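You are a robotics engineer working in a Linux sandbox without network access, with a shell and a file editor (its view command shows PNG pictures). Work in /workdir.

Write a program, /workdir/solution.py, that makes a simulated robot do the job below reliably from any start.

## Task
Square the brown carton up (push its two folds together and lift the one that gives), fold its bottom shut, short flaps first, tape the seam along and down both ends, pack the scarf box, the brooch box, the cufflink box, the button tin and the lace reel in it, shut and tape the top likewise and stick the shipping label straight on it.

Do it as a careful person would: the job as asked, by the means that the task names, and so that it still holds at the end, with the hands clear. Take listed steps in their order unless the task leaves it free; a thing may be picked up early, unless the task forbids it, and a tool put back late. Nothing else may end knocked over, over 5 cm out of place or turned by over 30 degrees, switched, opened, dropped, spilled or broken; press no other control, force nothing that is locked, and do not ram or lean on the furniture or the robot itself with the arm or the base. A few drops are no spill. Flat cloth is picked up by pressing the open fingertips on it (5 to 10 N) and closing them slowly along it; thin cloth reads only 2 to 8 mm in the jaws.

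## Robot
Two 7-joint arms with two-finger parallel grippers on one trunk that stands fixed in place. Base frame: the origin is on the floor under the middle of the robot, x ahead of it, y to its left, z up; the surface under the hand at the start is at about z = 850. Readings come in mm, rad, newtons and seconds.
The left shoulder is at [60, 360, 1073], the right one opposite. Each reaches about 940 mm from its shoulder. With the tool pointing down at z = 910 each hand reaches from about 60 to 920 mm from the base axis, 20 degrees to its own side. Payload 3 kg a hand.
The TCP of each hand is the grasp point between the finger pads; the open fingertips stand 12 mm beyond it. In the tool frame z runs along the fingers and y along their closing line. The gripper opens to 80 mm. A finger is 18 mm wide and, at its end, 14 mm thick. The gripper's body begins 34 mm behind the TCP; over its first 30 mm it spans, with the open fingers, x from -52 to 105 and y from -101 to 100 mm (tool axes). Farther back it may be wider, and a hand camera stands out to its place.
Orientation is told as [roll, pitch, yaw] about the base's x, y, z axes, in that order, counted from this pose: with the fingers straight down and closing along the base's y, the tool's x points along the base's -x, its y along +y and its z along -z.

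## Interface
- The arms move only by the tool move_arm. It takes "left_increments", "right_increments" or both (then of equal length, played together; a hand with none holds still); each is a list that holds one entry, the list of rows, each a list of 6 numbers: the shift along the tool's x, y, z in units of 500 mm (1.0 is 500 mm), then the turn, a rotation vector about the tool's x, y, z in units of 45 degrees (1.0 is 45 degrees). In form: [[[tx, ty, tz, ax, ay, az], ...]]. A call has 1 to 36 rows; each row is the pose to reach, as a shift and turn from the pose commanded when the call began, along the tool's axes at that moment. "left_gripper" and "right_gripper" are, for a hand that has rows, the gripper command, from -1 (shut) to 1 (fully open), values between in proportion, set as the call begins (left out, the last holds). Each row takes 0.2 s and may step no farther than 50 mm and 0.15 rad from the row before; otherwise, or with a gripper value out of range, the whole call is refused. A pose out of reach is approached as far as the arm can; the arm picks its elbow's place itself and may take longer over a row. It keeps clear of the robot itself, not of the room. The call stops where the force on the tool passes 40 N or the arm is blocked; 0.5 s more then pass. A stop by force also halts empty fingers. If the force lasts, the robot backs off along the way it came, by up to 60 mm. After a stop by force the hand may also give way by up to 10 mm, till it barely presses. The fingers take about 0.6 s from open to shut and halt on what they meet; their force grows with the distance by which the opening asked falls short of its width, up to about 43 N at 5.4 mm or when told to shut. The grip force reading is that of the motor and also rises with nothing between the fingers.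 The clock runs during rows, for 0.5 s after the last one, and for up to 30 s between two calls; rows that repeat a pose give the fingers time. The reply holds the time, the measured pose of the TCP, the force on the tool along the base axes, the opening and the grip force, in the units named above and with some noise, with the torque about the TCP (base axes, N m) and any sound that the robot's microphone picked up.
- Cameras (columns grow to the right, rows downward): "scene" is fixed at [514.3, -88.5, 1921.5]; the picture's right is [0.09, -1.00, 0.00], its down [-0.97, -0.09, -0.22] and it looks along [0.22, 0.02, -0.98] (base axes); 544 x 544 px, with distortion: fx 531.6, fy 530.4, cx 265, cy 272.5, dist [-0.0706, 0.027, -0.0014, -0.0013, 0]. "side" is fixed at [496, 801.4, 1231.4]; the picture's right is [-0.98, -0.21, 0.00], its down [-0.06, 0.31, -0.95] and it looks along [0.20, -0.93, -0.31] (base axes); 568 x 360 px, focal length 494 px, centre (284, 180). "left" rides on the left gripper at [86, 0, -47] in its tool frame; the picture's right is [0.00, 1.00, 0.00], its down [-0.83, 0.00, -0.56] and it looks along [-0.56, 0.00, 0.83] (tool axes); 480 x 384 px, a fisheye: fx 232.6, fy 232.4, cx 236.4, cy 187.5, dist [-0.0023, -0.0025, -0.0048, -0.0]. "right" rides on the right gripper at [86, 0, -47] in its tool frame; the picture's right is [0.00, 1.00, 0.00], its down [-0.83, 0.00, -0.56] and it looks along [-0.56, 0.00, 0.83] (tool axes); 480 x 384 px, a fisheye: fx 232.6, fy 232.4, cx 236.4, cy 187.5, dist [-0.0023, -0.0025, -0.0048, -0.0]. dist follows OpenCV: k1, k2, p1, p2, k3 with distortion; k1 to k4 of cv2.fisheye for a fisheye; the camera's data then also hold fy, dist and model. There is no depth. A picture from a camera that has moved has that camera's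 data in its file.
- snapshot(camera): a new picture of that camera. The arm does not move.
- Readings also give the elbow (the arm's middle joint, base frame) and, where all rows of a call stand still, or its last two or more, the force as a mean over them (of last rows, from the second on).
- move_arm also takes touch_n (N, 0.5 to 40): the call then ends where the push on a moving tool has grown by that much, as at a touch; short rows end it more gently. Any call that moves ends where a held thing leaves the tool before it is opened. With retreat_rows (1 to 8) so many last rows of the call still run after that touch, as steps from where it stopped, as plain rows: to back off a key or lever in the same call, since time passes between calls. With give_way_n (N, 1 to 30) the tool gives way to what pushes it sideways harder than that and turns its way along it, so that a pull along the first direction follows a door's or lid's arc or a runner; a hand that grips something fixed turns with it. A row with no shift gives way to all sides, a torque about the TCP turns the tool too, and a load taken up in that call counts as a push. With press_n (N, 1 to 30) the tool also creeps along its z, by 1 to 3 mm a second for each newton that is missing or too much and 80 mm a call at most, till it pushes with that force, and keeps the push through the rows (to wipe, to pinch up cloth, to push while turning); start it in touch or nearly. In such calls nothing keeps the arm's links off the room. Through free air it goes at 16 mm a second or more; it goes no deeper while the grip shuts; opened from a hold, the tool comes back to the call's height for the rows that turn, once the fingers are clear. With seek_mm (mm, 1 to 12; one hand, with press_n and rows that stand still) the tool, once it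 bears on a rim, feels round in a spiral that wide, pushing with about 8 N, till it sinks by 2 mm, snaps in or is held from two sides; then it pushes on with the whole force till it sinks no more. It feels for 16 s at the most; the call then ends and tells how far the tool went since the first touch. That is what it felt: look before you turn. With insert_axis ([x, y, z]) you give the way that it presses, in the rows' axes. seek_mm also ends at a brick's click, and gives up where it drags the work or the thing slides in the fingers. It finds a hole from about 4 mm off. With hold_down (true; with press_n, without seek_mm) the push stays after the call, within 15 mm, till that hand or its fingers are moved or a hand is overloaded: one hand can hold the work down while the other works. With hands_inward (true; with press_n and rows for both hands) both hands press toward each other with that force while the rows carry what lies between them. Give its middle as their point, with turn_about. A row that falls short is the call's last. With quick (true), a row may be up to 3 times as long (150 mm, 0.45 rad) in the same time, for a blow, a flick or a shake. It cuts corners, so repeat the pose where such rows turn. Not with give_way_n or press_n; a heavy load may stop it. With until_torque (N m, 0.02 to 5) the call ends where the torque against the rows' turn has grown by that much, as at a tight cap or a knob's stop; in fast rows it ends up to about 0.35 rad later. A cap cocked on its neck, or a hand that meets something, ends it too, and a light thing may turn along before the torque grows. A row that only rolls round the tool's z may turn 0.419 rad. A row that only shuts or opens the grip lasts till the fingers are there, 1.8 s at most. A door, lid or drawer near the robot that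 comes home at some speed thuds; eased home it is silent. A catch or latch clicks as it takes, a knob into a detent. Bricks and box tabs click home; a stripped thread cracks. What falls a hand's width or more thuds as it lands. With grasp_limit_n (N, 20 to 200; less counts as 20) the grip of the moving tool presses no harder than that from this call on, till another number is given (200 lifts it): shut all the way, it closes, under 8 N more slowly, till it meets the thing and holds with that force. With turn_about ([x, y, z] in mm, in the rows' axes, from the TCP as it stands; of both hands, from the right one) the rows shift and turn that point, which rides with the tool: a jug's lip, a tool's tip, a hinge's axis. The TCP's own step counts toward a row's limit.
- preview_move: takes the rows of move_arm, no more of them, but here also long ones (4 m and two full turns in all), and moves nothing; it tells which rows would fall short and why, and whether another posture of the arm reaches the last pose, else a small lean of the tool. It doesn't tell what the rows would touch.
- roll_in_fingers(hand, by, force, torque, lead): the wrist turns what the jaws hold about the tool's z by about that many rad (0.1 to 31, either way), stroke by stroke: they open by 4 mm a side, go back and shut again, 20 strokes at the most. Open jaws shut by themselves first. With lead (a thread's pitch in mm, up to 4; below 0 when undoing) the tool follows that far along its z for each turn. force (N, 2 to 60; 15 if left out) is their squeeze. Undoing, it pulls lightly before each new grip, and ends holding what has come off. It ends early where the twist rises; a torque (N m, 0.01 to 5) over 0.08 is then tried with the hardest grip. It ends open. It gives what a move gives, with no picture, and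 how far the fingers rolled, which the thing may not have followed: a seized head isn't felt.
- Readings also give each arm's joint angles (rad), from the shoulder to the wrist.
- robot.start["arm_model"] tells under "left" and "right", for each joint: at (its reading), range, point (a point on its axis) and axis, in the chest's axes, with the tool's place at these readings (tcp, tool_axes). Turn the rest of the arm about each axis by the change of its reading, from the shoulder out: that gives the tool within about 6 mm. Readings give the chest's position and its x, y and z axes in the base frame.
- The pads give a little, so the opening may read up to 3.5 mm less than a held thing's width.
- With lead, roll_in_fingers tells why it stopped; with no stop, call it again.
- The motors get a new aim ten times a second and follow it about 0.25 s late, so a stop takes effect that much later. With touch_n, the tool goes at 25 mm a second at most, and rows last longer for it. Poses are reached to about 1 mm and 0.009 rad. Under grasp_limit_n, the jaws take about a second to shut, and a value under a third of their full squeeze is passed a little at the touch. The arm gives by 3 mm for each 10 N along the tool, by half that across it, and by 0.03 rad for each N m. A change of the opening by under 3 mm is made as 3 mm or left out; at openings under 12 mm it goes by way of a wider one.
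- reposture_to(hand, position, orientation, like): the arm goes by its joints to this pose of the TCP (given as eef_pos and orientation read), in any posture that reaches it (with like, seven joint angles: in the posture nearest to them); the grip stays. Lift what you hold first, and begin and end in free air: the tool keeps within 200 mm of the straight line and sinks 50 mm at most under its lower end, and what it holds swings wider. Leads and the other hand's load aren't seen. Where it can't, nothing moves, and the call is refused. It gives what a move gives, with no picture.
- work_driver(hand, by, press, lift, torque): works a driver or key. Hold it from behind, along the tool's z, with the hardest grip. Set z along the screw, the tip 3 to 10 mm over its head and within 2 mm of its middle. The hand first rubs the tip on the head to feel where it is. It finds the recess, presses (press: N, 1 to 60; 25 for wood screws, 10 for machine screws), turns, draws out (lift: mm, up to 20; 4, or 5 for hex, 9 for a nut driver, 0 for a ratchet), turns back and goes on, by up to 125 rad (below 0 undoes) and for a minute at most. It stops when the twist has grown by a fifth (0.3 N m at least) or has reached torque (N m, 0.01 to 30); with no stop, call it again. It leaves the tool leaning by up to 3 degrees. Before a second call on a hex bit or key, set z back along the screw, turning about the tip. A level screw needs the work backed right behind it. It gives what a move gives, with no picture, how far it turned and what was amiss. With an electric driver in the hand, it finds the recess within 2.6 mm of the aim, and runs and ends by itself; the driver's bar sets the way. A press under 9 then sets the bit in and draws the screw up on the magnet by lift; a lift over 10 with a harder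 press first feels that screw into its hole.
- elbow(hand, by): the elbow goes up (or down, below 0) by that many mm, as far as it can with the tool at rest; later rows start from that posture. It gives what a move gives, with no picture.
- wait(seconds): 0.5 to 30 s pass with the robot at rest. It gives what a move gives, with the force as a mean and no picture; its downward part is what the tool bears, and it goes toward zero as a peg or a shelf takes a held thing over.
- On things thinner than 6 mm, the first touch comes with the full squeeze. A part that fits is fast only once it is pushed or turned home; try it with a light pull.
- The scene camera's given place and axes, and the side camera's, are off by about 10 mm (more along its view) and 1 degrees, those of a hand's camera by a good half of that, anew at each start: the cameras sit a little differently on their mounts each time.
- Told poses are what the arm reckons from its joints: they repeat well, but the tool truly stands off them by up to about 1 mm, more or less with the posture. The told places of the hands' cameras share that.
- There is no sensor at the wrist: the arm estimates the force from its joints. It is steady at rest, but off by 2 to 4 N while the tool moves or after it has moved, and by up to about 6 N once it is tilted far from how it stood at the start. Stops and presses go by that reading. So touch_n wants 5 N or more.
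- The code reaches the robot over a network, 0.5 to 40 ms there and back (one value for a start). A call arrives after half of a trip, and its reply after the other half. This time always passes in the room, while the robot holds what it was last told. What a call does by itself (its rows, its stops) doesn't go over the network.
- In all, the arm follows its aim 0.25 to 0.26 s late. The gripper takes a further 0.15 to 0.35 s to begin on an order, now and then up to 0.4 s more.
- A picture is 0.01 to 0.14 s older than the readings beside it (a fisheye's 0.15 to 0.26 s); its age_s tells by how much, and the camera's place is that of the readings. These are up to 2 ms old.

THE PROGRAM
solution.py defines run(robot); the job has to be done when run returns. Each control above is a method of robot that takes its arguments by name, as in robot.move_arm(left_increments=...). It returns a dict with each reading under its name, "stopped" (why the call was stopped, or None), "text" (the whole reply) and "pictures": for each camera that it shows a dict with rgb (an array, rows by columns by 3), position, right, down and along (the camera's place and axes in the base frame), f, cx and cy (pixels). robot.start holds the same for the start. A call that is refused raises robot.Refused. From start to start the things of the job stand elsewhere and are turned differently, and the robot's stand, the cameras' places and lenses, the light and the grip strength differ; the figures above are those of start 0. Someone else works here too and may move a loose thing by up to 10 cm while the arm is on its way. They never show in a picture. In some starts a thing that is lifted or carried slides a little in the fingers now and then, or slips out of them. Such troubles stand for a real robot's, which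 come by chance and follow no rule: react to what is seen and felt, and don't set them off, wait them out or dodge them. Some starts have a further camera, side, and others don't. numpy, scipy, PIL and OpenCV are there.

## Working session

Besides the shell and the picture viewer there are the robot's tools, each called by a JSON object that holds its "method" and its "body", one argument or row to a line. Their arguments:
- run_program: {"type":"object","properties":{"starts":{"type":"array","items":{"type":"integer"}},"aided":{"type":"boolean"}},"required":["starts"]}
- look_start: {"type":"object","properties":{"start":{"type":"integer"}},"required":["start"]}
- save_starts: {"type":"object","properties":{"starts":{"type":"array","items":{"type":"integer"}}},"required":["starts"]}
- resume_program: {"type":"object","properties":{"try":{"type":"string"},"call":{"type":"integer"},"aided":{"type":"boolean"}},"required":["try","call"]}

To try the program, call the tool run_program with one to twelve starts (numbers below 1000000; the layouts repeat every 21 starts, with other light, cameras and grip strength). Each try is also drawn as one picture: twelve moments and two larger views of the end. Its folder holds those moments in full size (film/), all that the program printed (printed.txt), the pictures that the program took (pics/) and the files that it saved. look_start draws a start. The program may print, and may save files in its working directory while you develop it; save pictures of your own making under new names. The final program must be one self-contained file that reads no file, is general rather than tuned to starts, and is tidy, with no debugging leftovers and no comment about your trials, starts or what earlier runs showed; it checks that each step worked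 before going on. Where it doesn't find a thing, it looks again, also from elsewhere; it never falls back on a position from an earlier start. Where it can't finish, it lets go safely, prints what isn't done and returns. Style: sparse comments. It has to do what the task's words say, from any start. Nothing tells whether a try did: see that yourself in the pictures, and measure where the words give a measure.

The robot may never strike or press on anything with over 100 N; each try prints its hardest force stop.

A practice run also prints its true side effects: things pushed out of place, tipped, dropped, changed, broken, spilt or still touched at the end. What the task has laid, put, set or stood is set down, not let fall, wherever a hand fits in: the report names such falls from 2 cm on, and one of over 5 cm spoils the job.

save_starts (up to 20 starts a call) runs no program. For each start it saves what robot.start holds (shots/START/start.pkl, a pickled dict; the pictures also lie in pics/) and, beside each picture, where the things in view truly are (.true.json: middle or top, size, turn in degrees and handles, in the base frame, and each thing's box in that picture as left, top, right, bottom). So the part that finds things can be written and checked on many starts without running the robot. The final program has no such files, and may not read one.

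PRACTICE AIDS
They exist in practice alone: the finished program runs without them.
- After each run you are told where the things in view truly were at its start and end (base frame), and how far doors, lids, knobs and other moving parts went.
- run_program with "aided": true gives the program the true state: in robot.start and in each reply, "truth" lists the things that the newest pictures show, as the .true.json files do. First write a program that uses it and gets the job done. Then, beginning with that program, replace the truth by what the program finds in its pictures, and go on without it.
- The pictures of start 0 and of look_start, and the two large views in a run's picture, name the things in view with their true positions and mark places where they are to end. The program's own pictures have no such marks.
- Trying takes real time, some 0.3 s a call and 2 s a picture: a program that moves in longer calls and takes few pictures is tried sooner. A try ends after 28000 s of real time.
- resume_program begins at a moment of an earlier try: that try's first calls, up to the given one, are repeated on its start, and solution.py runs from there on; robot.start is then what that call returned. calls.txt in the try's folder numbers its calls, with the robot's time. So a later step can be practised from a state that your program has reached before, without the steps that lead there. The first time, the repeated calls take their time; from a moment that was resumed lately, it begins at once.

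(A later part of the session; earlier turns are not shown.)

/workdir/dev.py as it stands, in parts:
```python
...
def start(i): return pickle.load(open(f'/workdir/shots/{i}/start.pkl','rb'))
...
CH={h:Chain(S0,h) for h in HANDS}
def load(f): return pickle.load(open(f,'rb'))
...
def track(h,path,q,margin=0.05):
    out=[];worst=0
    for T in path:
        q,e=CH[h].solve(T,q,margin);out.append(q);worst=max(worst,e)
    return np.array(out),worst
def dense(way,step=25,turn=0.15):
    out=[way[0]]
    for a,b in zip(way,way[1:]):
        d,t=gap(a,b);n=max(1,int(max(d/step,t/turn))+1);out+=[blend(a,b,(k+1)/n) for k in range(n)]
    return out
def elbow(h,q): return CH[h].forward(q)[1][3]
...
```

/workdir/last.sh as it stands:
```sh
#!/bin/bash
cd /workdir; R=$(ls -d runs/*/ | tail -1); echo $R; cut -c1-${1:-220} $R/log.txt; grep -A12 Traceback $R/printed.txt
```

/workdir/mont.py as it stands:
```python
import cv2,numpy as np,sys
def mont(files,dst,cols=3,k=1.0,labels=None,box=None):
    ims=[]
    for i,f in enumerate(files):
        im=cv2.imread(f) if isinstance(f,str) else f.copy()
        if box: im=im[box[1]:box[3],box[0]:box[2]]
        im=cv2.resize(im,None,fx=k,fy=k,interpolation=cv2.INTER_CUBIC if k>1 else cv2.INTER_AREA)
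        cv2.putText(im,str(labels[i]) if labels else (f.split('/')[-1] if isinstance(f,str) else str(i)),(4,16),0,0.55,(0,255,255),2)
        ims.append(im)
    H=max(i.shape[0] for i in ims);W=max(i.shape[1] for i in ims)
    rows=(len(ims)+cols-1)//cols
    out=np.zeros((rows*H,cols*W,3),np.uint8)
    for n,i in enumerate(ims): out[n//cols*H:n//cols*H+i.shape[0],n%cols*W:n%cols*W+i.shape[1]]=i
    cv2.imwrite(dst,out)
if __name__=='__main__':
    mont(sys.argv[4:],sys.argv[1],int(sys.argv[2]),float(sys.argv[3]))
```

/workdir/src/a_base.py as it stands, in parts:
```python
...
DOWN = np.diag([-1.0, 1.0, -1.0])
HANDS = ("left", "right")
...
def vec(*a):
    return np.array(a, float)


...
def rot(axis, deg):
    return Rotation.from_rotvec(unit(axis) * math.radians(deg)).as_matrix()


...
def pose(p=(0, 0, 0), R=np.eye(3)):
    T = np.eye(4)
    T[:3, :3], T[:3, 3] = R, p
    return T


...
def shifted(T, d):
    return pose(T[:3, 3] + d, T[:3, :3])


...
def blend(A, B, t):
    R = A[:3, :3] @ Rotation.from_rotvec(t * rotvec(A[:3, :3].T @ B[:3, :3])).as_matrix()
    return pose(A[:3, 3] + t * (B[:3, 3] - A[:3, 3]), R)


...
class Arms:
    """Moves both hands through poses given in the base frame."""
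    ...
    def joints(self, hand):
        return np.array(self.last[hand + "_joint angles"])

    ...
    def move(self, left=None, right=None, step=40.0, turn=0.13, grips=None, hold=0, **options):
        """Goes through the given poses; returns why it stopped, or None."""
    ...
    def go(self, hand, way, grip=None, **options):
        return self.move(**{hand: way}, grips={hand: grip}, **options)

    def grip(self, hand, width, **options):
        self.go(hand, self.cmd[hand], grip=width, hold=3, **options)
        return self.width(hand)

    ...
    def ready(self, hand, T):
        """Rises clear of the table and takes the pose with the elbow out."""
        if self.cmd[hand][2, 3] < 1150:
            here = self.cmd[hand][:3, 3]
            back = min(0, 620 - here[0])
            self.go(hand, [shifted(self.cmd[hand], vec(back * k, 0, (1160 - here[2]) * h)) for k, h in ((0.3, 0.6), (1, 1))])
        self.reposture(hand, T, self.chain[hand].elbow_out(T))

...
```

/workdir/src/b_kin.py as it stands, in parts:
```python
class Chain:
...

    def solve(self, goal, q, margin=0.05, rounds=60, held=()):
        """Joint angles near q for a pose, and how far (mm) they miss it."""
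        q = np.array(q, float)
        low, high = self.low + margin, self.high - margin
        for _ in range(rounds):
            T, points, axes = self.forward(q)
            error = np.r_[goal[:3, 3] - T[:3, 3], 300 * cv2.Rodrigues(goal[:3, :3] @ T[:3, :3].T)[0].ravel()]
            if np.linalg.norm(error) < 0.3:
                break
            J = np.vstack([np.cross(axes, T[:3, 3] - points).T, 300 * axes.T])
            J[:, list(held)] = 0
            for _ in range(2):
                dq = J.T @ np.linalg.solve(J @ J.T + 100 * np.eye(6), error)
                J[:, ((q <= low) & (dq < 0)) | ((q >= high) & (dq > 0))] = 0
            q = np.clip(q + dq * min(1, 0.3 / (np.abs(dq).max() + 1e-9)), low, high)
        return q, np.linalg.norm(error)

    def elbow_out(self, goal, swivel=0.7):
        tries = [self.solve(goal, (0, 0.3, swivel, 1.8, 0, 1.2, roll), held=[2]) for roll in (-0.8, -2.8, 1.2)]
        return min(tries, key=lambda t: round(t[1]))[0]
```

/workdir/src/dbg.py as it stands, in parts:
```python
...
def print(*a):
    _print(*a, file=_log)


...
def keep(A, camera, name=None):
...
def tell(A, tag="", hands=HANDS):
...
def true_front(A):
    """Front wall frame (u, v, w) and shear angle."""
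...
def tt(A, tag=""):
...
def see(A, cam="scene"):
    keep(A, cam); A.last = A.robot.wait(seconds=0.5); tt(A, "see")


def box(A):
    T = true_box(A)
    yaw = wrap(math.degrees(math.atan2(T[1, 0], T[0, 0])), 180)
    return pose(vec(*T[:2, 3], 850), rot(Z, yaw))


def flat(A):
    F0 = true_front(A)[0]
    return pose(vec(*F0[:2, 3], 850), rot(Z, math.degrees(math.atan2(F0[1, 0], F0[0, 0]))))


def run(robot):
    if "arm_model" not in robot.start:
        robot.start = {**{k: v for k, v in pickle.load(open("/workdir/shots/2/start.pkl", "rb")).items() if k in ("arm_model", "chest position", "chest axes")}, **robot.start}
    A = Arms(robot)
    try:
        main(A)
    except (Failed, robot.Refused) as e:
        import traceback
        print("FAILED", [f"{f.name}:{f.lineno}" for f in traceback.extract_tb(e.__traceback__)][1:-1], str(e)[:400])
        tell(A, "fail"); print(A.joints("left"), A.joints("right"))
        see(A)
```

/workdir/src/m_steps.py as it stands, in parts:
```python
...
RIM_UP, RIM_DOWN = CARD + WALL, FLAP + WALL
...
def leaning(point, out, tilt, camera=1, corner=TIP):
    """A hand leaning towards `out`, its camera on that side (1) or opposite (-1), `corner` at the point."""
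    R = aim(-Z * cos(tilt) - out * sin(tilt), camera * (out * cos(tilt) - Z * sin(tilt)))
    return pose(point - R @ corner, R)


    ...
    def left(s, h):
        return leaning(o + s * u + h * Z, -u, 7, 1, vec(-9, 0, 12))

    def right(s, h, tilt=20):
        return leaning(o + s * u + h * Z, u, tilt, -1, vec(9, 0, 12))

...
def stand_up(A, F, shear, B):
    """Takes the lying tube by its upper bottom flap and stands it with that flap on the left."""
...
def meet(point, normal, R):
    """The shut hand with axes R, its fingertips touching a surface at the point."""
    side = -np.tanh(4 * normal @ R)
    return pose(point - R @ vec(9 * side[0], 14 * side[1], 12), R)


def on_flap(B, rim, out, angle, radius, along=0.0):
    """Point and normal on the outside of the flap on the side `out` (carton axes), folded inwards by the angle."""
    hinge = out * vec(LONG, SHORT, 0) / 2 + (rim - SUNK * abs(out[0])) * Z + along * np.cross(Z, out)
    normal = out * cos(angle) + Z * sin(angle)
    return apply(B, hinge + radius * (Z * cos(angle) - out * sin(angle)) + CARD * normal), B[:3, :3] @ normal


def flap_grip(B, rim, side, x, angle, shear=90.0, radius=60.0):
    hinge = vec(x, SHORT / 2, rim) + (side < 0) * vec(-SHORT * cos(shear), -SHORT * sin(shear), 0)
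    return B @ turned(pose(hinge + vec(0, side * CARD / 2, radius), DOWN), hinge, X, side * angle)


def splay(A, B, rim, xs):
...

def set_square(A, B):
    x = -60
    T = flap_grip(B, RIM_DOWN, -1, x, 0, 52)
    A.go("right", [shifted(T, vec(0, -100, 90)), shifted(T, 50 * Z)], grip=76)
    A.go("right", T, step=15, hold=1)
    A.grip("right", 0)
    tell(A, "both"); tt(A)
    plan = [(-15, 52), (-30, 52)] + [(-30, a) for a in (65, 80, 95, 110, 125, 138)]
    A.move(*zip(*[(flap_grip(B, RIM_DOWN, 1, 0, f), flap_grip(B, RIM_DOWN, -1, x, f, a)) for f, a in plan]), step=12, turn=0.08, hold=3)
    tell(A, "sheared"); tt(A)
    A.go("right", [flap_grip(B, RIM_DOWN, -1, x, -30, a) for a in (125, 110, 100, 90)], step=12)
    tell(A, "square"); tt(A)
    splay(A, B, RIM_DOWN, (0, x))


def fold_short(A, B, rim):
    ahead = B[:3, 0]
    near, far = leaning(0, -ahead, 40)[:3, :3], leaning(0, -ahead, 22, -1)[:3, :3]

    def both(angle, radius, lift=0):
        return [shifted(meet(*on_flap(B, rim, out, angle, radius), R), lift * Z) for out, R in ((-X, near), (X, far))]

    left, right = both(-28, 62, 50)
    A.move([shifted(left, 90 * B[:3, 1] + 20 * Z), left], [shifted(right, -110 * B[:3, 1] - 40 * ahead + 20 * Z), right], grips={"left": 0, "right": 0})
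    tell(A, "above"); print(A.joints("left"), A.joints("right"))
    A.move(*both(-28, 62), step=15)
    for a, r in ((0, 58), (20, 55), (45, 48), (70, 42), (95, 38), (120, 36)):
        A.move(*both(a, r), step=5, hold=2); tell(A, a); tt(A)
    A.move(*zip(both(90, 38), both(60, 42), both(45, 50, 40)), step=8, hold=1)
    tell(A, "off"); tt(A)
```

```bash
cd /workdir && python3 - <<'E'
import pickle
s=open('/workdir/src/b_kin.py').read()
s=s.replace("rounds=60, held=()):","rounds=60, elbow=None):").replace("            J[:, list(held)] = 0\n","""            if elbow is not None:
                sway = np.cross(axes, points[3] - points)[:, 1] * (np.arange(7) < 3)
                J, error = np.vstack([J, sway]), np.r_[error, np.clip(elbow - points[3, 1], -20, 20)]
""").replace("100 * np.eye(6)","100 * np.eye(len(J))")
s=s.replace("            if np.linalg.norm(error) < 0.3:\n","            miss = np.linalg.norm(error)\n            if miss < 0.3 and (elbow is None or abs(elbow - points[3, 1]) < 5):\n").replace("return q, np.linalg.norm(error)","return q, miss")
i=s.index("    def elbow_out")
s=s[:i]+'''    def elbow_out(self, goal, by=70):
        shoulder = self.points[1, 1]
        tries = [self.solve(goal, (0, 0.3, 0.3, 1.8, 0, 1.2, roll), elbow=shoulder + math.copysign(by, shoulder))
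                 for roll in (-0.8, -2.8, 1.2)]
        return min(tries, key=lambda t: round(t[1] / 5))[0]
'''
open('/workdir/src/b_kin.py','w').write(s)
m=pickle.load(open('/workdir/shots/2/start.pkl','rb'))['arm_model']
s=open('/workdir/src/dbg.py').read()
i=s.index('        robot.start = {**{k'); j=s.index('    A = Arms(robot)\n    try')
s=s[:i]+'        robot.start["arm_model"] = MODEL\n'+s[j:]
import json
open('/workdir/src/dbg.py','w').write(s)
open('/workdir/src/z_model.txt','w').write("\n\nMODEL = "+repr(json.loads(json.dumps(m,default=lambda a:a.tolist())))+"\n")
E
cat build.sh; python3 - <<'E'
exec(open('/workdir/dev.py').read())
print(CH['left'].points)
for h,y in (('left',230),('right',-270)):
  for sw in (0,70,130):
    for yaw in (0,):
        T=pose(vec(560,y,1220),rot(Z,yaw)@DOWN); q=CH[h].elbow_out(T,sw); print(h,sw,yaw,q,elbow(h,q))
        for p in ((725,30,1090),(600,30,1090)):
            T2=pose(vec(p[0],p[1] if h=='left' else -110,p[2]),DOWN); Q,w=track(h,dense([T,T2]),q); print('     ->',Q[-1],elbow(h,Q[-1]),round(w))
E
```

```text
#!/bin/bash
cd /workdir; cat src/[a-z]_*.py src/dbg.py "$@" > solution.py; python3 -m py_compile solution.py
[[  59.96  360.02 1073.  ]
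 [  59.96  360.02 1073.  ]
 [ -74.65  371.77 1358.7 ]
 [  -1.94  354.5  1393.6 ]
 [ 382.49  274.25 1385.5 ]
 [ 382.49  274.25 1385.5 ]
 [ 468.7   257.29 1278.4 ]]
left 0 0 [ 0.49 -0.15 -0.22  1.85 -0.03  1.43  0.28] [  98.25  359.95 1397.32]
     -> [ 0.54  0.68 -0.14  1.03  0.09  1.44  0.42] [ 290.86  233.88 1266.44] 0
     -> [ 0.63  0.25 -0.09  1.7   0.02  1.2   0.53] [ 191.38  273.77 1359.25] 0
left 70 0 [ 1.48 -0.33 -1.05  1.84 -0.29  1.47  0.48] [ 125.41  430.03 1385.2 ]
     -> [ 0.95  0.86 -0.92  1.    0.65  1.54  0.21] [ 272.32  178.33 1241.95] 0
     -> [ 1.45  0.44 -1.07  1.68  0.4   1.26  0.29] [ 153.07  199.44 1341.69] 0
left 130 0 [ 1.77 -0.59 -1.17  1.82 -0.54  1.58  0.67] [ 164.28  490.02 1353.84]
     -> [ 2.81 -0.98 -1.82  1.19 -0.92  1.53  0.89] [ 344.74  372.98 1232.33] 64
     -> [ 2.67 -0.59 -1.87  1.67 -0.58  1.33  0.91] [ 270.37  378.25 1322.09] 0
right 0 0 [ 0.29 -0.17 -0.1   1.88 -0.02  1.43  0.19] [  89.02 -360.28 1398.31]
     -> [ 0.38  0.52 -0.03  1.28  0.01  1.34  0.35] [ 274.28 -276.98 1305.28] 0
     -> [ 0.41  0.13  0.02  1.86 -0.    1.16  0.44] [ 171.38 -309.43 1375.9 ] 0
right 70 0 [ 1.28 -0.32 -0.94  1.87 -0.26  1.46  0.38] [ 108.84 -429.98 1388.26]
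     -> [ 0.95  0.7  -0.9   1.26  0.54  1.43  0.1 ] [ 253.37 -199.37 1281.7 ] 0
     -> [ 1.36  0.22 -1.    1.85  0.2   1.17  0.29] [ 151.92 -263.38 1371.18] 0
right 130 0 [ 1.61 -0.54 -1.12  1.85 -0.48  1.55  0.56] [ 139.05 -489.97 1362.03]
     -> [ 2.81 -0.81 -2.03  1.24 -0.71  1.49  0.69] [ 324.18 -371.85 1264.95] 0
     -> [ 2.4  -0.42 -1.8   1.84 -0.43  1.23  0.73] [ 222.14 -400.03 1353.77] 0
```

```bash
cd /workdir && python3 - <<'E'
s=open('/workdir/src/b_kin.py').read()
s=s.replace("rounds=60, elbow=None):","rounds=60, held=()):")
i=s.index("            if elbow is not None:"); j=s.index("            for _ in range(2)")
s=s[:i]+"            J[:, list(held)] = 0\n"+s[j:]
s=s.replace("100 * np.eye(len(J))","100 * np.eye(6)").replace(" and (elbow is None or abs(elbow - points[3, 1]) < 5)","")
i=s.index("    def elbow_out")
s=s[:i]+'''    def elbow_out(self, goal):
        tries = [self.solve(goal, (0, 0.3, 0.3, 1.8, 0, 1.2, roll), held=[0]) for roll in (-0.8, -2.8, 1.2)]
        return min(tries, key=lambda t: round(t[1] / 5))[0]
'''
open('/workdir/src/b_kin.py','w').write(s)
s=open('/workdir/src/m_steps.py').read()
i=s.index('def set_square'); j=s.index('def fold_short')
s=s[:i]+'''def take_flaps(A, B, rim, xs, shear=90.0):
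    grips = [flap_grip(B, rim, side, x, 0, shear) for side, x in zip((1, -1), xs)]
    for hand, side, T in zip(HANDS, (1, -1), grips):
        A.ready(hand, pose(vec(*(T[:2, 3] + side * 70 * B[:2, 1] - 30 * B[:2, 0]), 1170), T[:3, :3]))
    A.move(*[shifted(T, 45 * Z) for T in grips], grips={"left": 60, "right": 76})
    A.move(*grips, step=15, hold=1)
    A.move(*grips, grips={"left": 0, "right": 0}, hold=3)
    tell(A, "both"); tt(A); print(A.joints("left"), A.joints("right"))


def set_square(A, B, goal):
    x = -45
    A.grip("left", 50)
    A.go("left", shifted(A.cmd["left"], 50 * Z))
    take_flaps(A, B, RIM_DOWN, (0, x), 54)
    plan = [(-15, 54), (-30, 54)] + [(-30, a) for a in (65, 80, 95, 110, 125, 138)]
    A.move(*zip(*[(flap_grip(B, RIM_DOWN, 1, 0, f), flap_grip(B, RIM_DOWN, -1, x, f, a)) for f, a in plan]), step=12, turn=0.08, hold=3)
    tell(A, "sheared"); tt(A)
    A.go("right", [flap_grip(B, RIM_DOWN, -1, x, -30, a) for a in (125, 110, 100, 90)], step=12)
    tell(A, "square"); tt(A)
    frames = [shifted(B, 6 * Z), shifted(blend(B, goal, 0.5), 6 * Z), shifted(goal, 6 * Z), goal]
    A.move(*[[flap_grip(T, RIM_DOWN, side, x, -30) for T in frames] for side, x in ((1, 0), (-1, x))], step=15, turn=0.08)
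    tell(A, "turned"); tt(A)
    splay(A, goal, RIM_DOWN, (0, x))


'''+s[j:]
s=s.replace('''    A.move([shifted(left, 90 * B[:3, 1] + 20 * Z), left], [shifted(right, -110 * B[:3, 1] - 40 * ahead + 20 * Z), right], grips={"left": 0, "right": 0})
''','''    A.ready("right", shifted(right, -110 * B[:3, 1] - 70 * ahead + (1170 - right[2, 3]) * Z))
    A.ready("left", shifted(left, 90 * B[:3, 1] + (1170 - left[2, 3]) * Z))
    A.move(left, right, grips={"left": 0, "right": 0})
''')
open('/workdir/src/m_steps.py','w').write(s)
E
sed -i 's#src/dbg.py#src/dbg.py src/z_model.txt#' build.sh
cat > exp/e8.py <<'E'


def main(A):
    see(A)
    edge = 585
    B = pose(vec(edge + 115, -40, 850), rot(Z, -20))
    B0 = pose(vec(edge + 115, -40, 850), rot(Z, 15))
    stand_up(A, flat(A), true_front(A)[1], B0); see(A)
    set_square(A, B0, B); see(A)
    fold_short(A, box(A), RIM_DOWN); see(A)
E
./build.sh exp/e8.py
```

```text
(no output)
```

{"method": "resume_program", "body": {
  "try": "025_start2",
  "call": 17,
  "aided": true
}}

```text
start 2: the program ran to its end; ended at 128 s after 43 calls; force stops 1, the hardest at 48 N; side effects: none; picture: runs/026_start2/film.png
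truly, at the start (base frame, mm): brown carton middle [715.0, -15.0, 852.0], turned -95.0 degrees; scarf box middle [686.0, 278.0, 872.0], turned 83.0 degrees; brown carton inside top [671.0, -11.0, 928.0], turned -95.0 degrees; brooch box middle [765.0, 220.0, 871.0], turned 83.0 degrees; cufflink box middle [776.0, 315.0, 873.0], turned 83.0 degrees; button tin middle [847.0, 210.0, 873.0], turned 83.0 degrees; lace reel middle [859.0, 305.0, 873.0], turned 83.0 degrees; shipping label middle [984.0, -318.0, 925.0], turned -89.0 degrees; brown carton back bottom flap middle [615.0, -157.0, 861.0], turned to 0.0 degrees (shut 90.0, open 0.0); brown carton right bottom flap middle [616.0, -192.0, 854.0], turned to -0.0 degrees (shut 90.0, open 0.0); brown carton back wall middle [703.0, -164.0, 861.0], turned to 178.0 degrees (shut 90.0, open 0.0); brown carton right wall middle [701.0, -199.0, 854.0], turned to 2.0 degrees (shut 90.0, open 0.0); brown carton front bottom flap middle [627.0, -8.0, 852.0], turned to 0.0 degrees (shut 90.0, open 0.0); brown carton left bottom flap middle [633.0, 27.0, 858.0], turned to 0.0 degrees (shut 90.0, open 0.0); brown carton back top flap middle [792.0, -171.0, 861.0], turned to 0.0 degrees (shut 90.0, open 0.0); brown carton left wall middle [718.0, 20.0, 858.0], turned to 2.0 degrees (shut 90.0, open 0.0)
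truly, at the end (base frame, mm): brown carton middle [650.0, -137.0, 976.0], turned 11.0 degrees; scarf box middle [686.0, 278.0, 872.0], turned 83.0 degrees; brooch box middle [765.0, 220.0, 871.0], turned 83.0 degrees; cufflink box middle [776.0, 315.0, 873.0], turned 83.0 degrees; button tin middle [847.0, 210.0, 873.0], turned 83.0 degrees; lace reel middle [859.0, 305.0, 873.0], turned 83.0 degrees; shipping label middle [984.0, -318.0, 925.0], turned -89.0 degrees; brown carton right bottom flap middle [775.0, -41.0, 1059.0], turned to 21.3 degrees (shut 90.0, open 0.0); brown carton left bottom flap middle [579.0, -90.0, 1060.0], turned to 17.1 degrees (shut 90.0, open 0.0); brown carton back bottom flap middle [702.0, 27.0, 1058.0], turned to -34.8 degrees (shut 90.0, open 0.0); brown carton right wall middle [788.0, -46.0, 976.0], turned to 57.0 degrees (shut 90.0, open 0.0); brown carton back wall middle [706.0, 5.0, 976.0], turned to 123.0 degrees (shut 90.0, open 0.0); brown carton left wall middle [568.0, -86.0, 976.0], turned to 57.0 degrees (shut 90.0, open 0.0); brown carton front bottom flap middle [654.0, -158.0, 1059.0], turned to -33.2 degrees (shut 90.0, open 0.0); brown carton right top flap middle [788.0, -46.0, 892.0], turned to -0.0 degrees (shut 90.0, open 0.0); brown carton left top flap middle [568.0, -86.0, 892.0], turned to 0.0 degrees (shut 90.0, open 0.0)
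truly, parts that move: brown carton back bottom flap turns from 90 (shut) to 0 (open) degrees: 0 at the start, -67.4 to 0.2 on the way, -34.8 at the end; brown carton right bottom flap turns from 90 (shut) to 0 (open) degrees: -0 at the start, -0 to 45 on the way, 21.3 at the end; brown carton back wall turns from 90 (shut) to 0 (open) degrees: 178 at the start, 45 to 178 on the way, 123 at the end; brown carton right wall turns from 90 (shut) to 0 (open) degrees: 2 at the start, 2 to 89.7 on the way, 57 at the end; brown carton front bottom flap turns from 90 (shut) to 0 (open) degrees: 0 at the start, -67.9 to 0.4 on the way, -33.2 at the end; brown carton left bottom flap turns from 90 (shut) to 0 (open) degrees: 0 at the start, 0 to 35.2 on the way, 17.1 at the end; brown carton back top flap turns from 90 (shut) to 0 (open) degrees: 0 at the start, -4.3 to 1 on the way, -4.3 at the end; brown carton left wall turns from 90 (shut) to 0 (open) degrees: 2 at the start, 2 to 135 on the way, 57 at the end
```

```bash
cd /workdir && ./last.sh
```

```text
runs/026_start2/
      see wall=43 b[L0 R-0 - B0] t[L0 - - B0] at [725.4 -98.4 904.7] yaw -89.9 v[100   0   0]
[reposture] t=47.9 | l [ 545 -154 1177] e0.0/0.00 F[ 1.2 -2.2  1.2] w75.8
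[ 1.8  0.4 -0.9  1.9 -1.7  0.9  0.7]
[grip] t=53.1 | l [ 614 -154  958] e0.7/0.00 F[ 1.8 -1.4  0.2] w3.4
       wall=43 b[L0 R-0 F0 B-0] t[- - F0 B0] at [725.3 -98.5 905. ] yaw -89.8 v[100   0   0]
[ 1.5  0.9 -0.8  1.7 -1.8  0.8  1.1]
[turned] t=60.9 | l [ 681   33 1101] e1.0/0.01 F[1.8 0.  1.1] w3.4
       wall=55 b[L0 R-0 F0 B-2] t[- - - B0] at [653.4 -38.3 988.8] yaw 14.7 v[  -1    2 -100]
[ 0.9  0.5 -0.6  1.3  0.3  1.4  0.6]
[down] t=62.2 | l [ 680   34 1088] e1.5/0.01 F[ 0.4 -0.2  4.1] w3.4
       wall=54 b[L0 R-0 F0 B-0] t[- - F0 B-0] at [653.  -38.9 976.4] yaw 14.7 v[   0    0 -100]
      see wall=54 b[L0 R-0 F0 B-0] t[- R-0 - B-0] at [652.9 -38.9 976.4] yaw 14.7 v[   0    0 -100]
[both] t=78.2 | l [ 680   34 1086] e0.5/0.01 F[ 0.7 -0.2  0.9] w3.4 | r [ 584 -121 1086] e0.3/0.00 F[-1.4 -0.7  0. ] w3.2
       wall=54 b[L0 R-0 F0 B0] t[- - F0 B0] at [653.  -38.  976.4] yaw 15.2 v[   0    0 -100]
[ 0.1  0.5  0.5  1.3 -0.2  1.3  0.9] [ 0.2  0.1  0.2  1.9 -0.   1.1  0.2]
[sheared] t=85.3 | l [ 674   64 1079] e2.1/0.02 F[2.8 0.6 5. ] w3.4 | r [ 778  -79 1079] e2.5/0.01 F[-5.4 -1.8  1. ] w3.4
       wall=135 b[L0 R-0 F-28 B-29] t[- - F-0 B1] at [746.1  -2.  976.4] yaw 16.0 v[   0    0 -100]
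[square] t=88.4 | l [ 673   63 1079] e1.7/0.01 F[ 2.7 -2.4  6.1] w3.4 | r [ 684 -154 1079] e1.3/0.01 F[0.7 4.8 2.4] w3.4
       wall=90 b[L0 R-0 F-30 B-29] t[- - F2 B1] at [699.4 -40.5 976.6] yaw 15.2 v[   0    0 -100]
[turned] t=90.9 | l [ 737   59 1079] e1.7/0.01 F[ 1.1 -2.4  4.7] w3.4 | r [ 621 -124 1079] e1.7/0.01 F[-1.3  3.   1.2] w3.4
       wall=89 b[L0 R-0 F-29 B-29] t[- - F2 B1] at [699.  -39.1 976.4] yaw -19.9 v[   0    0 -100]
[splayed] t=94.2 | l [ 746   84 1050] e2.8/0.01 F[ 1.4 -2.1  7. ] w3.4 | r [ 613 -148 1049] e2.1/0.00 F[-2.6  4.7  3.6] w3.4
       wall=90 b[L0 R-0 F-68 B-67] t[- - F1 B1] at [699.5 -39.1 976.4] yaw -19.7 v[   0    0 -100]
[let go] t=99.4 | l [ 750   98 1123] e0.6/0.01 F[ 1.2 -1.4 -0.5] w40.5 | r [ 608 -163 1122] e0.5/0.01 F[-1.8  1.7 -2.3] w40.5
       wall=90 b[L0 R-0 F-34 B-33] t[- - F1 B0] at [699.3 -39.7 976.4] yaw -19.9 v[   0    0 -100]
      see wall=90 b[L0 R-0 F-34 B-33] t[- - F1 B0] at [699.3 -39.7 976.3] yaw -19.9 v[   0    0 -100]
[above] t=110.9 | l [ 551   14 1128] e1.6/0.00 F[ 0.7 -0.8  1.4] w0.0 | r [ 837  -91 1141] e1.5/0.01 F[-0.1 -0.3 -1.3] w0.0
[-0.1 -0.2  0.7  2.3 -0.3  0.3  0.5] [ 0.3  1.   0.3  0.5 -0.5  1.4 -2.3]
[0] t=114.4 | l [ 578    5 1083] e1.6/0.00 F[-1.9 -1.  -1.1] w0.0 | r [ 811  -80 1096] e1.6/0.01 F[ 0.4 -0.1 -0.6] w0.0
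       wall=87 b[L2 R3 F-34 B-33] t[L0 R-0 - -] at [697.1 -38.1 976.3] yaw -19.8 v[   0    0 -100]
[20] t=116.2 | l [ 595   -2 1078] e1.7/0.01 F[-2.1 -1.   2.9] w0.0 | r [ 793  -74 1091] e2.1/0.01 F[ 3.6 -1.5  3.9] w0.0
       wall=68 b[L8 R15 F-34 B-33] t[L0 R-0 - -] at [687.1 -76.2 976.3] yaw 1.2 v[   0    0 -100]
[45] t=118.1 | l [ 614  -10 1068] e2.2/0.01 F[-2.3 -0.4  5.5] w0.0 | r [ 778  -68 1076] e3.5/0.01 F[ 3.4 -1.6  4.8] w0.0
       wall=62 b[L35 R27 F-33 B-33] t[L0 R-0 - -] at [681.7 -71.5 976.3] yaw 1.4 v[   0    0 -100]
[70] t=121.2 | l [ 626  -13 1059] e6.7/0.01 F[-10.3   4.9  11.4] w0.0 | r [ 773  -68 1060] e6.9/0.02 F[ 6.8 -5.6  8.1] w0.0
       wall=50 b[L22 R45 F-33 B-42] t[- R-0 - B-4] at [681.5 -73.9 976.3] yaw 2.9 v[   0    0 -100]
[95] t=122.9 | l [ 628  -14 1047] e10.6/0.01 F[-4.6  5.1 21.5] w0.0 | r [ 772  -68 1053] e17.5/0.03 F[ 6.7 -8.9 28.1] w0.0
       wall=44 b[L27 R42 F-33 B-65] t[L0 R-0 - -] at [676.  -69.5 976.3] yaw 3.8 v[   0    0 -100]
[120] t=124.0 STOP=row 4 (right hand): the force on the tool passed its limit  | l [ 628  -14 1048] e0.0/0.00 F[-0.8  1.8  9.3] w0.0 | r [ 773  -65 1056] e0.0/0.00 F[-0.8 -2.7  6.7] w0.0
       wall=45 b[L26 R39 F-33 B-62] t[L0 R-0 - -] at [676.1 -66.4 976.3] yaw 5.1 v[   0    0 -100]
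[off] t=127.2 | l [ 618  -10 1103] e4.4/0.01 F[ 0.9 -0.9  0.4] w0.0 | r [ 776  -67 1111] e4.0/0.01 F[-0.7  0.4 -1.1] w0.0
       wall=57 b[L17 R21 F-33 B-35] t[L0 R-0 - -] at [678.1 -66.  976.3] yaw 10.8 v[   0    0 -100]
      see wall=57 b[L17 R21 F-33 B-35] t[L0 R-0 - -] at [678.1 -66.  976.3] yaw 10.8 v[   0    0 -100]
```

```bash
cd /workdir && sed -n 40,53p runs/026_start2/calls.txt
cat > exp/e12.py <<'E'


def main(A):
    see(A)
    B, rim = box(A), RIM_DOWN
    ahead = B[:3, 0]
    near, far = leaning(0, -ahead, 40)[:3, :3], leaning(0, -ahead, 22, -1)[:3, :3]

    def both(angle, radius, lift=0):
        return [shifted(meet(*on_flap(B, rim, out, angle, radius), R), lift * Z) for out, R in ((-X, near), (X, far))]
    A.move(*both(-28, 62), step=15)
    for a in (-6, 0, 3, 6, 9, 12):
        A.move(*both(a, 58), step=5, hold=1); tell(A, a); tt(A)
        if a in (3, 9): keep(A, "left"); see(A, "side")
    A.last = A.robot.wait(seconds=3); tt(A)
E
./build.sh exp/e12.py
```

```text
40 94.2 s move_arm
41 96.3 s move_arm
42 98.0 s move_arm
43 99.4 s move_arm
44 99.4 s snapshot
45 100.4 s wait
46 101.3 s move_arm
47 105.4 s reposture_to
48 107.0 s move_arm
49 109.0 s reposture_to
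50 110.9 s move_arm
51 112.3 s move_arm
52 114.4 s move_arm
53 116.2 s move_arm
```

{"method": "resume_program", "body": {
  "try": "026_start2",
  "call": 50,
  "aided": true
}}

```text
start 2: the program ran to its end; ended at 126 s after 16 calls; force stops 0; side effects: pc carton left bottom is still touched; pc carton right bottom is still touched; picture: runs/027_start2/film.png
truly, at the start (base frame, mm): brown carton middle [715.0, -15.0, 852.0], turned -95.0 degrees; scarf box middle [686.0, 278.0, 872.0], turned 83.0 degrees; brown carton inside top [671.0, -11.0, 928.0], turned -95.0 degrees; brooch box middle [765.0, 220.0, 871.0], turned 83.0 degrees; cufflink box middle [776.0, 315.0, 873.0], turned 83.0 degrees; button tin middle [847.0, 210.0, 873.0], turned 83.0 degrees; lace reel middle [859.0, 305.0, 873.0], turned 83.0 degrees; shipping label middle [984.0, -318.0, 925.0], turned -89.0 degrees; brown carton back bottom flap middle [615.0, -157.0, 861.0], turned to 0.0 degrees (shut 90.0, open 0.0); brown carton right bottom flap middle [616.0, -192.0, 854.0], turned to -0.0 degrees (shut 90.0, open 0.0); brown carton back wall middle [703.0, -164.0, 861.0], turned to 178.0 degrees (shut 90.0, open 0.0); brown carton right wall middle [701.0, -199.0, 854.0], turned to 2.0 degrees (shut 90.0, open 0.0); brown carton front bottom flap middle [627.0, -8.0, 852.0], turned to 0.0 degrees (shut 90.0, open 0.0); brown carton left bottom flap middle [633.0, 27.0, 858.0], turned to 0.0 degrees (shut 90.0, open 0.0); brown carton back top flap middle [792.0, -171.0, 861.0], turned to 0.0 degrees (shut 90.0, open 0.0); brown carton left wall middle [718.0, 20.0, 858.0], turned to 2.0 degrees (shut 90.0, open 0.0)
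truly, at the end (base frame, mm): brown carton middle [670.0, -115.0, 976.0], turned -18.0 degrees; scarf box middle [686.0, 278.0, 872.0], turned 83.0 degrees; brown carton inside top [694.0, -42.0, 1021.0], turned -18.0 degrees; brooch box middle [765.0, 220.0, 871.0], turned 83.0 degrees; cufflink box middle [776.0, 315.0, 873.0], turned 83.0 degrees; button tin middle [847.0, 210.0, 873.0], turned 83.0 degrees; lace reel middle [859.0, 305.0, 873.0], turned 83.0 degrees; shipping label middle [984.0, -318.0, 925.0], turned -89.0 degrees; brown carton left bottom flap middle [598.0, -10.0, 1061.0], turned to 11.2 degrees (shut 90.0, open 0.0); brown carton right bottom flap middle [795.0, -75.0, 1060.0], turned to 13.2 degrees (shut 90.0, open 0.0); brown carton left wall middle [591.0, -7.0, 976.0], turned to 87.5 degrees (shut 90.0, open 0.0); brown carton right wall middle [804.0, -78.0, 976.0], turned to 87.5 degrees (shut 90.0, open 0.0); brown carton back bottom flap middle [731.0, 49.0, 1059.0], turned to -33.3 degrees (shut 90.0, open 0.0); brown carton front bottom flap middle [664.0, -135.0, 1059.0], turned to -33.6 degrees (shut 90.0, open 0.0); brown carton back wall middle [724.0, 29.0, 976.0], turned to 92.5 degrees (shut 90.0, open 0.0); brown carton left top flap middle [591.0, -7.0, 892.0], turned to 0.0 degrees (shut 90.0, open 0.0)
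truly, parts that move: brown carton back bottom flap turns from 90 (shut) to 0 (open) degrees: 0 at the start, -67.8 to 0.1 on the way, -33.3 at the end; brown carton right bottom flap turns from 90 (shut) to 0 (open) degrees: -0 at the start, -0 to 13.2 on the way, 13.2 at the end; brown carton back wall turns from 90 (shut) to 0 (open) degrees: 178 at the start, 45 to 178 on the way, 92.5 at the end; brown carton right wall turns from 90 (shut) to 0 (open) degrees: 2 at the start, 2 to 135 on the way, 87.5 at the end; brown carton front bottom flap turns from 90 (shut) to 0 (open) degrees: 0 at the start, -68.3 to 0.1 on the way, -33.6 at the end; brown carton left bottom flap turns from 90 (shut) to 0 (open) degrees: 0 at the start, 0 to 11.2 on the way, 11.2 at the end; brown carton back top flap turns from 90 (shut) to 0 (open) degrees: 0 at the start, -0.1 to 1.3 on the way, 0.3 at the end; brown carton left wall turns from 90 (shut) to 0 (open) degrees: 2 at the start, 2 to 135 on the way, 87.5 at the end
```

```bash
cd /workdir && ./last.sh; python3 mont.py v/a.png 2 1.2 runs/027_start2/p0[2-5]*.png
```

```text
runs/027_start2/
      see wall=90 b[L0 R-0 F-34 B-33] t[L0 - - -] at [698.5 -39.3 976.3] yaw -20.2 v[   0    0 -100]
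[-6] t=115.6 | l [ 573    7 1084] e0.6/0.00 F[-0.2  0.  -1. ] w0.0 | r [ 814  -82 1095] e1.1/0.01 F[ 0.8 -1.   0.6] w0.0
       wall=90 b[L0 R1 F-34 B-33] t[L0 - - -] at [697.9 -39.2 976.3] yaw -20.1 v[   0    0 -100]
[0] t=116.7 | l [ 578    4 1084] e0.5/0.00 F[-1.   0.1  0.3] w0.0 | r [ 809  -79 1096] e1.3/0.01 F[ 1.6 -1.6 -0.4] w0.0
       wall=88 b[L3 R4 F-34 B-33] t[L0 - - -] at [696.3 -38.5 976.3] yaw -19.9 v[   0    0 -100]
[3] t=117.6 | l [ 581    4 1084] e0.2/0.00 F[-2.2 -0.1  0.5] w0.0 | r [ 806  -79 1096] e0.8/0.01 F[ 1.5 -1.4  0.4] w0.0
       wall=88 b[L5 R6 F-34 B-33] t[L0 - - -] at [696.4 -38.9 976.5] yaw -19.8 v[   0    0 -100]
      see wall=88 b[L5 R6 F-34 B-33] t[L0 R-0 - -] at [696.3 -39.  976.5] yaw -19.8 v[   0    0 -100]
[6] t=119.6 | l [ 583    2 1084] e1.1/0.00 F[-0.8 -1.1  1.4] w0.0 | r [ 804  -77 1096] e1.4/0.01 F[ 2.3 -0.9  0.1] w0.0
       wall=88 b[L6 R9 F-34 B-33] t[L0 R-0 - -] at [697.  -41.7 976.5] yaw -18.4 v[   0    0 -100]
[9] t=120.5 | l [ 586    2 1084] e1.0/0.00 F[-2.6 -0.5  0.5] w0.0 | r [ 801  -76 1095] e1.3/0.01 F[ 3.5 -0.7 -0.5] w0.0
       wall=88 b[L9 R11 F-34 B-33] t[L0 R-0 - -] at [697.  -41.8 976.3] yaw -18.4 v[   0    0 -100]
      see wall=88 b[L9 R12 F-34 B-33] t[L0 R-0 - -] at [697.  -42.1 976.3] yaw -18.3 v[   0    0 -100]
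[12] t=122.5 | l [ 588    0 1084] e1.6/0.00 F[-3.  0.  1.] w0.0 | r [ 799  -76 1096] e2.0/0.01 F[ 3.3 -1.7  0. ] w0.0
       wall=88 b[L11 R13 F-34 B-33] t[L0 R-0 - -] at [697.1 -42.7 976.4] yaw -18.3 v[   0    0 -100]
       wall=88 b[L11 R13 F-34 B-33] t[L0 R-0 - -] at [697.2 -42.7 976.3] yaw -18.3 v[   0    0 -100]
```

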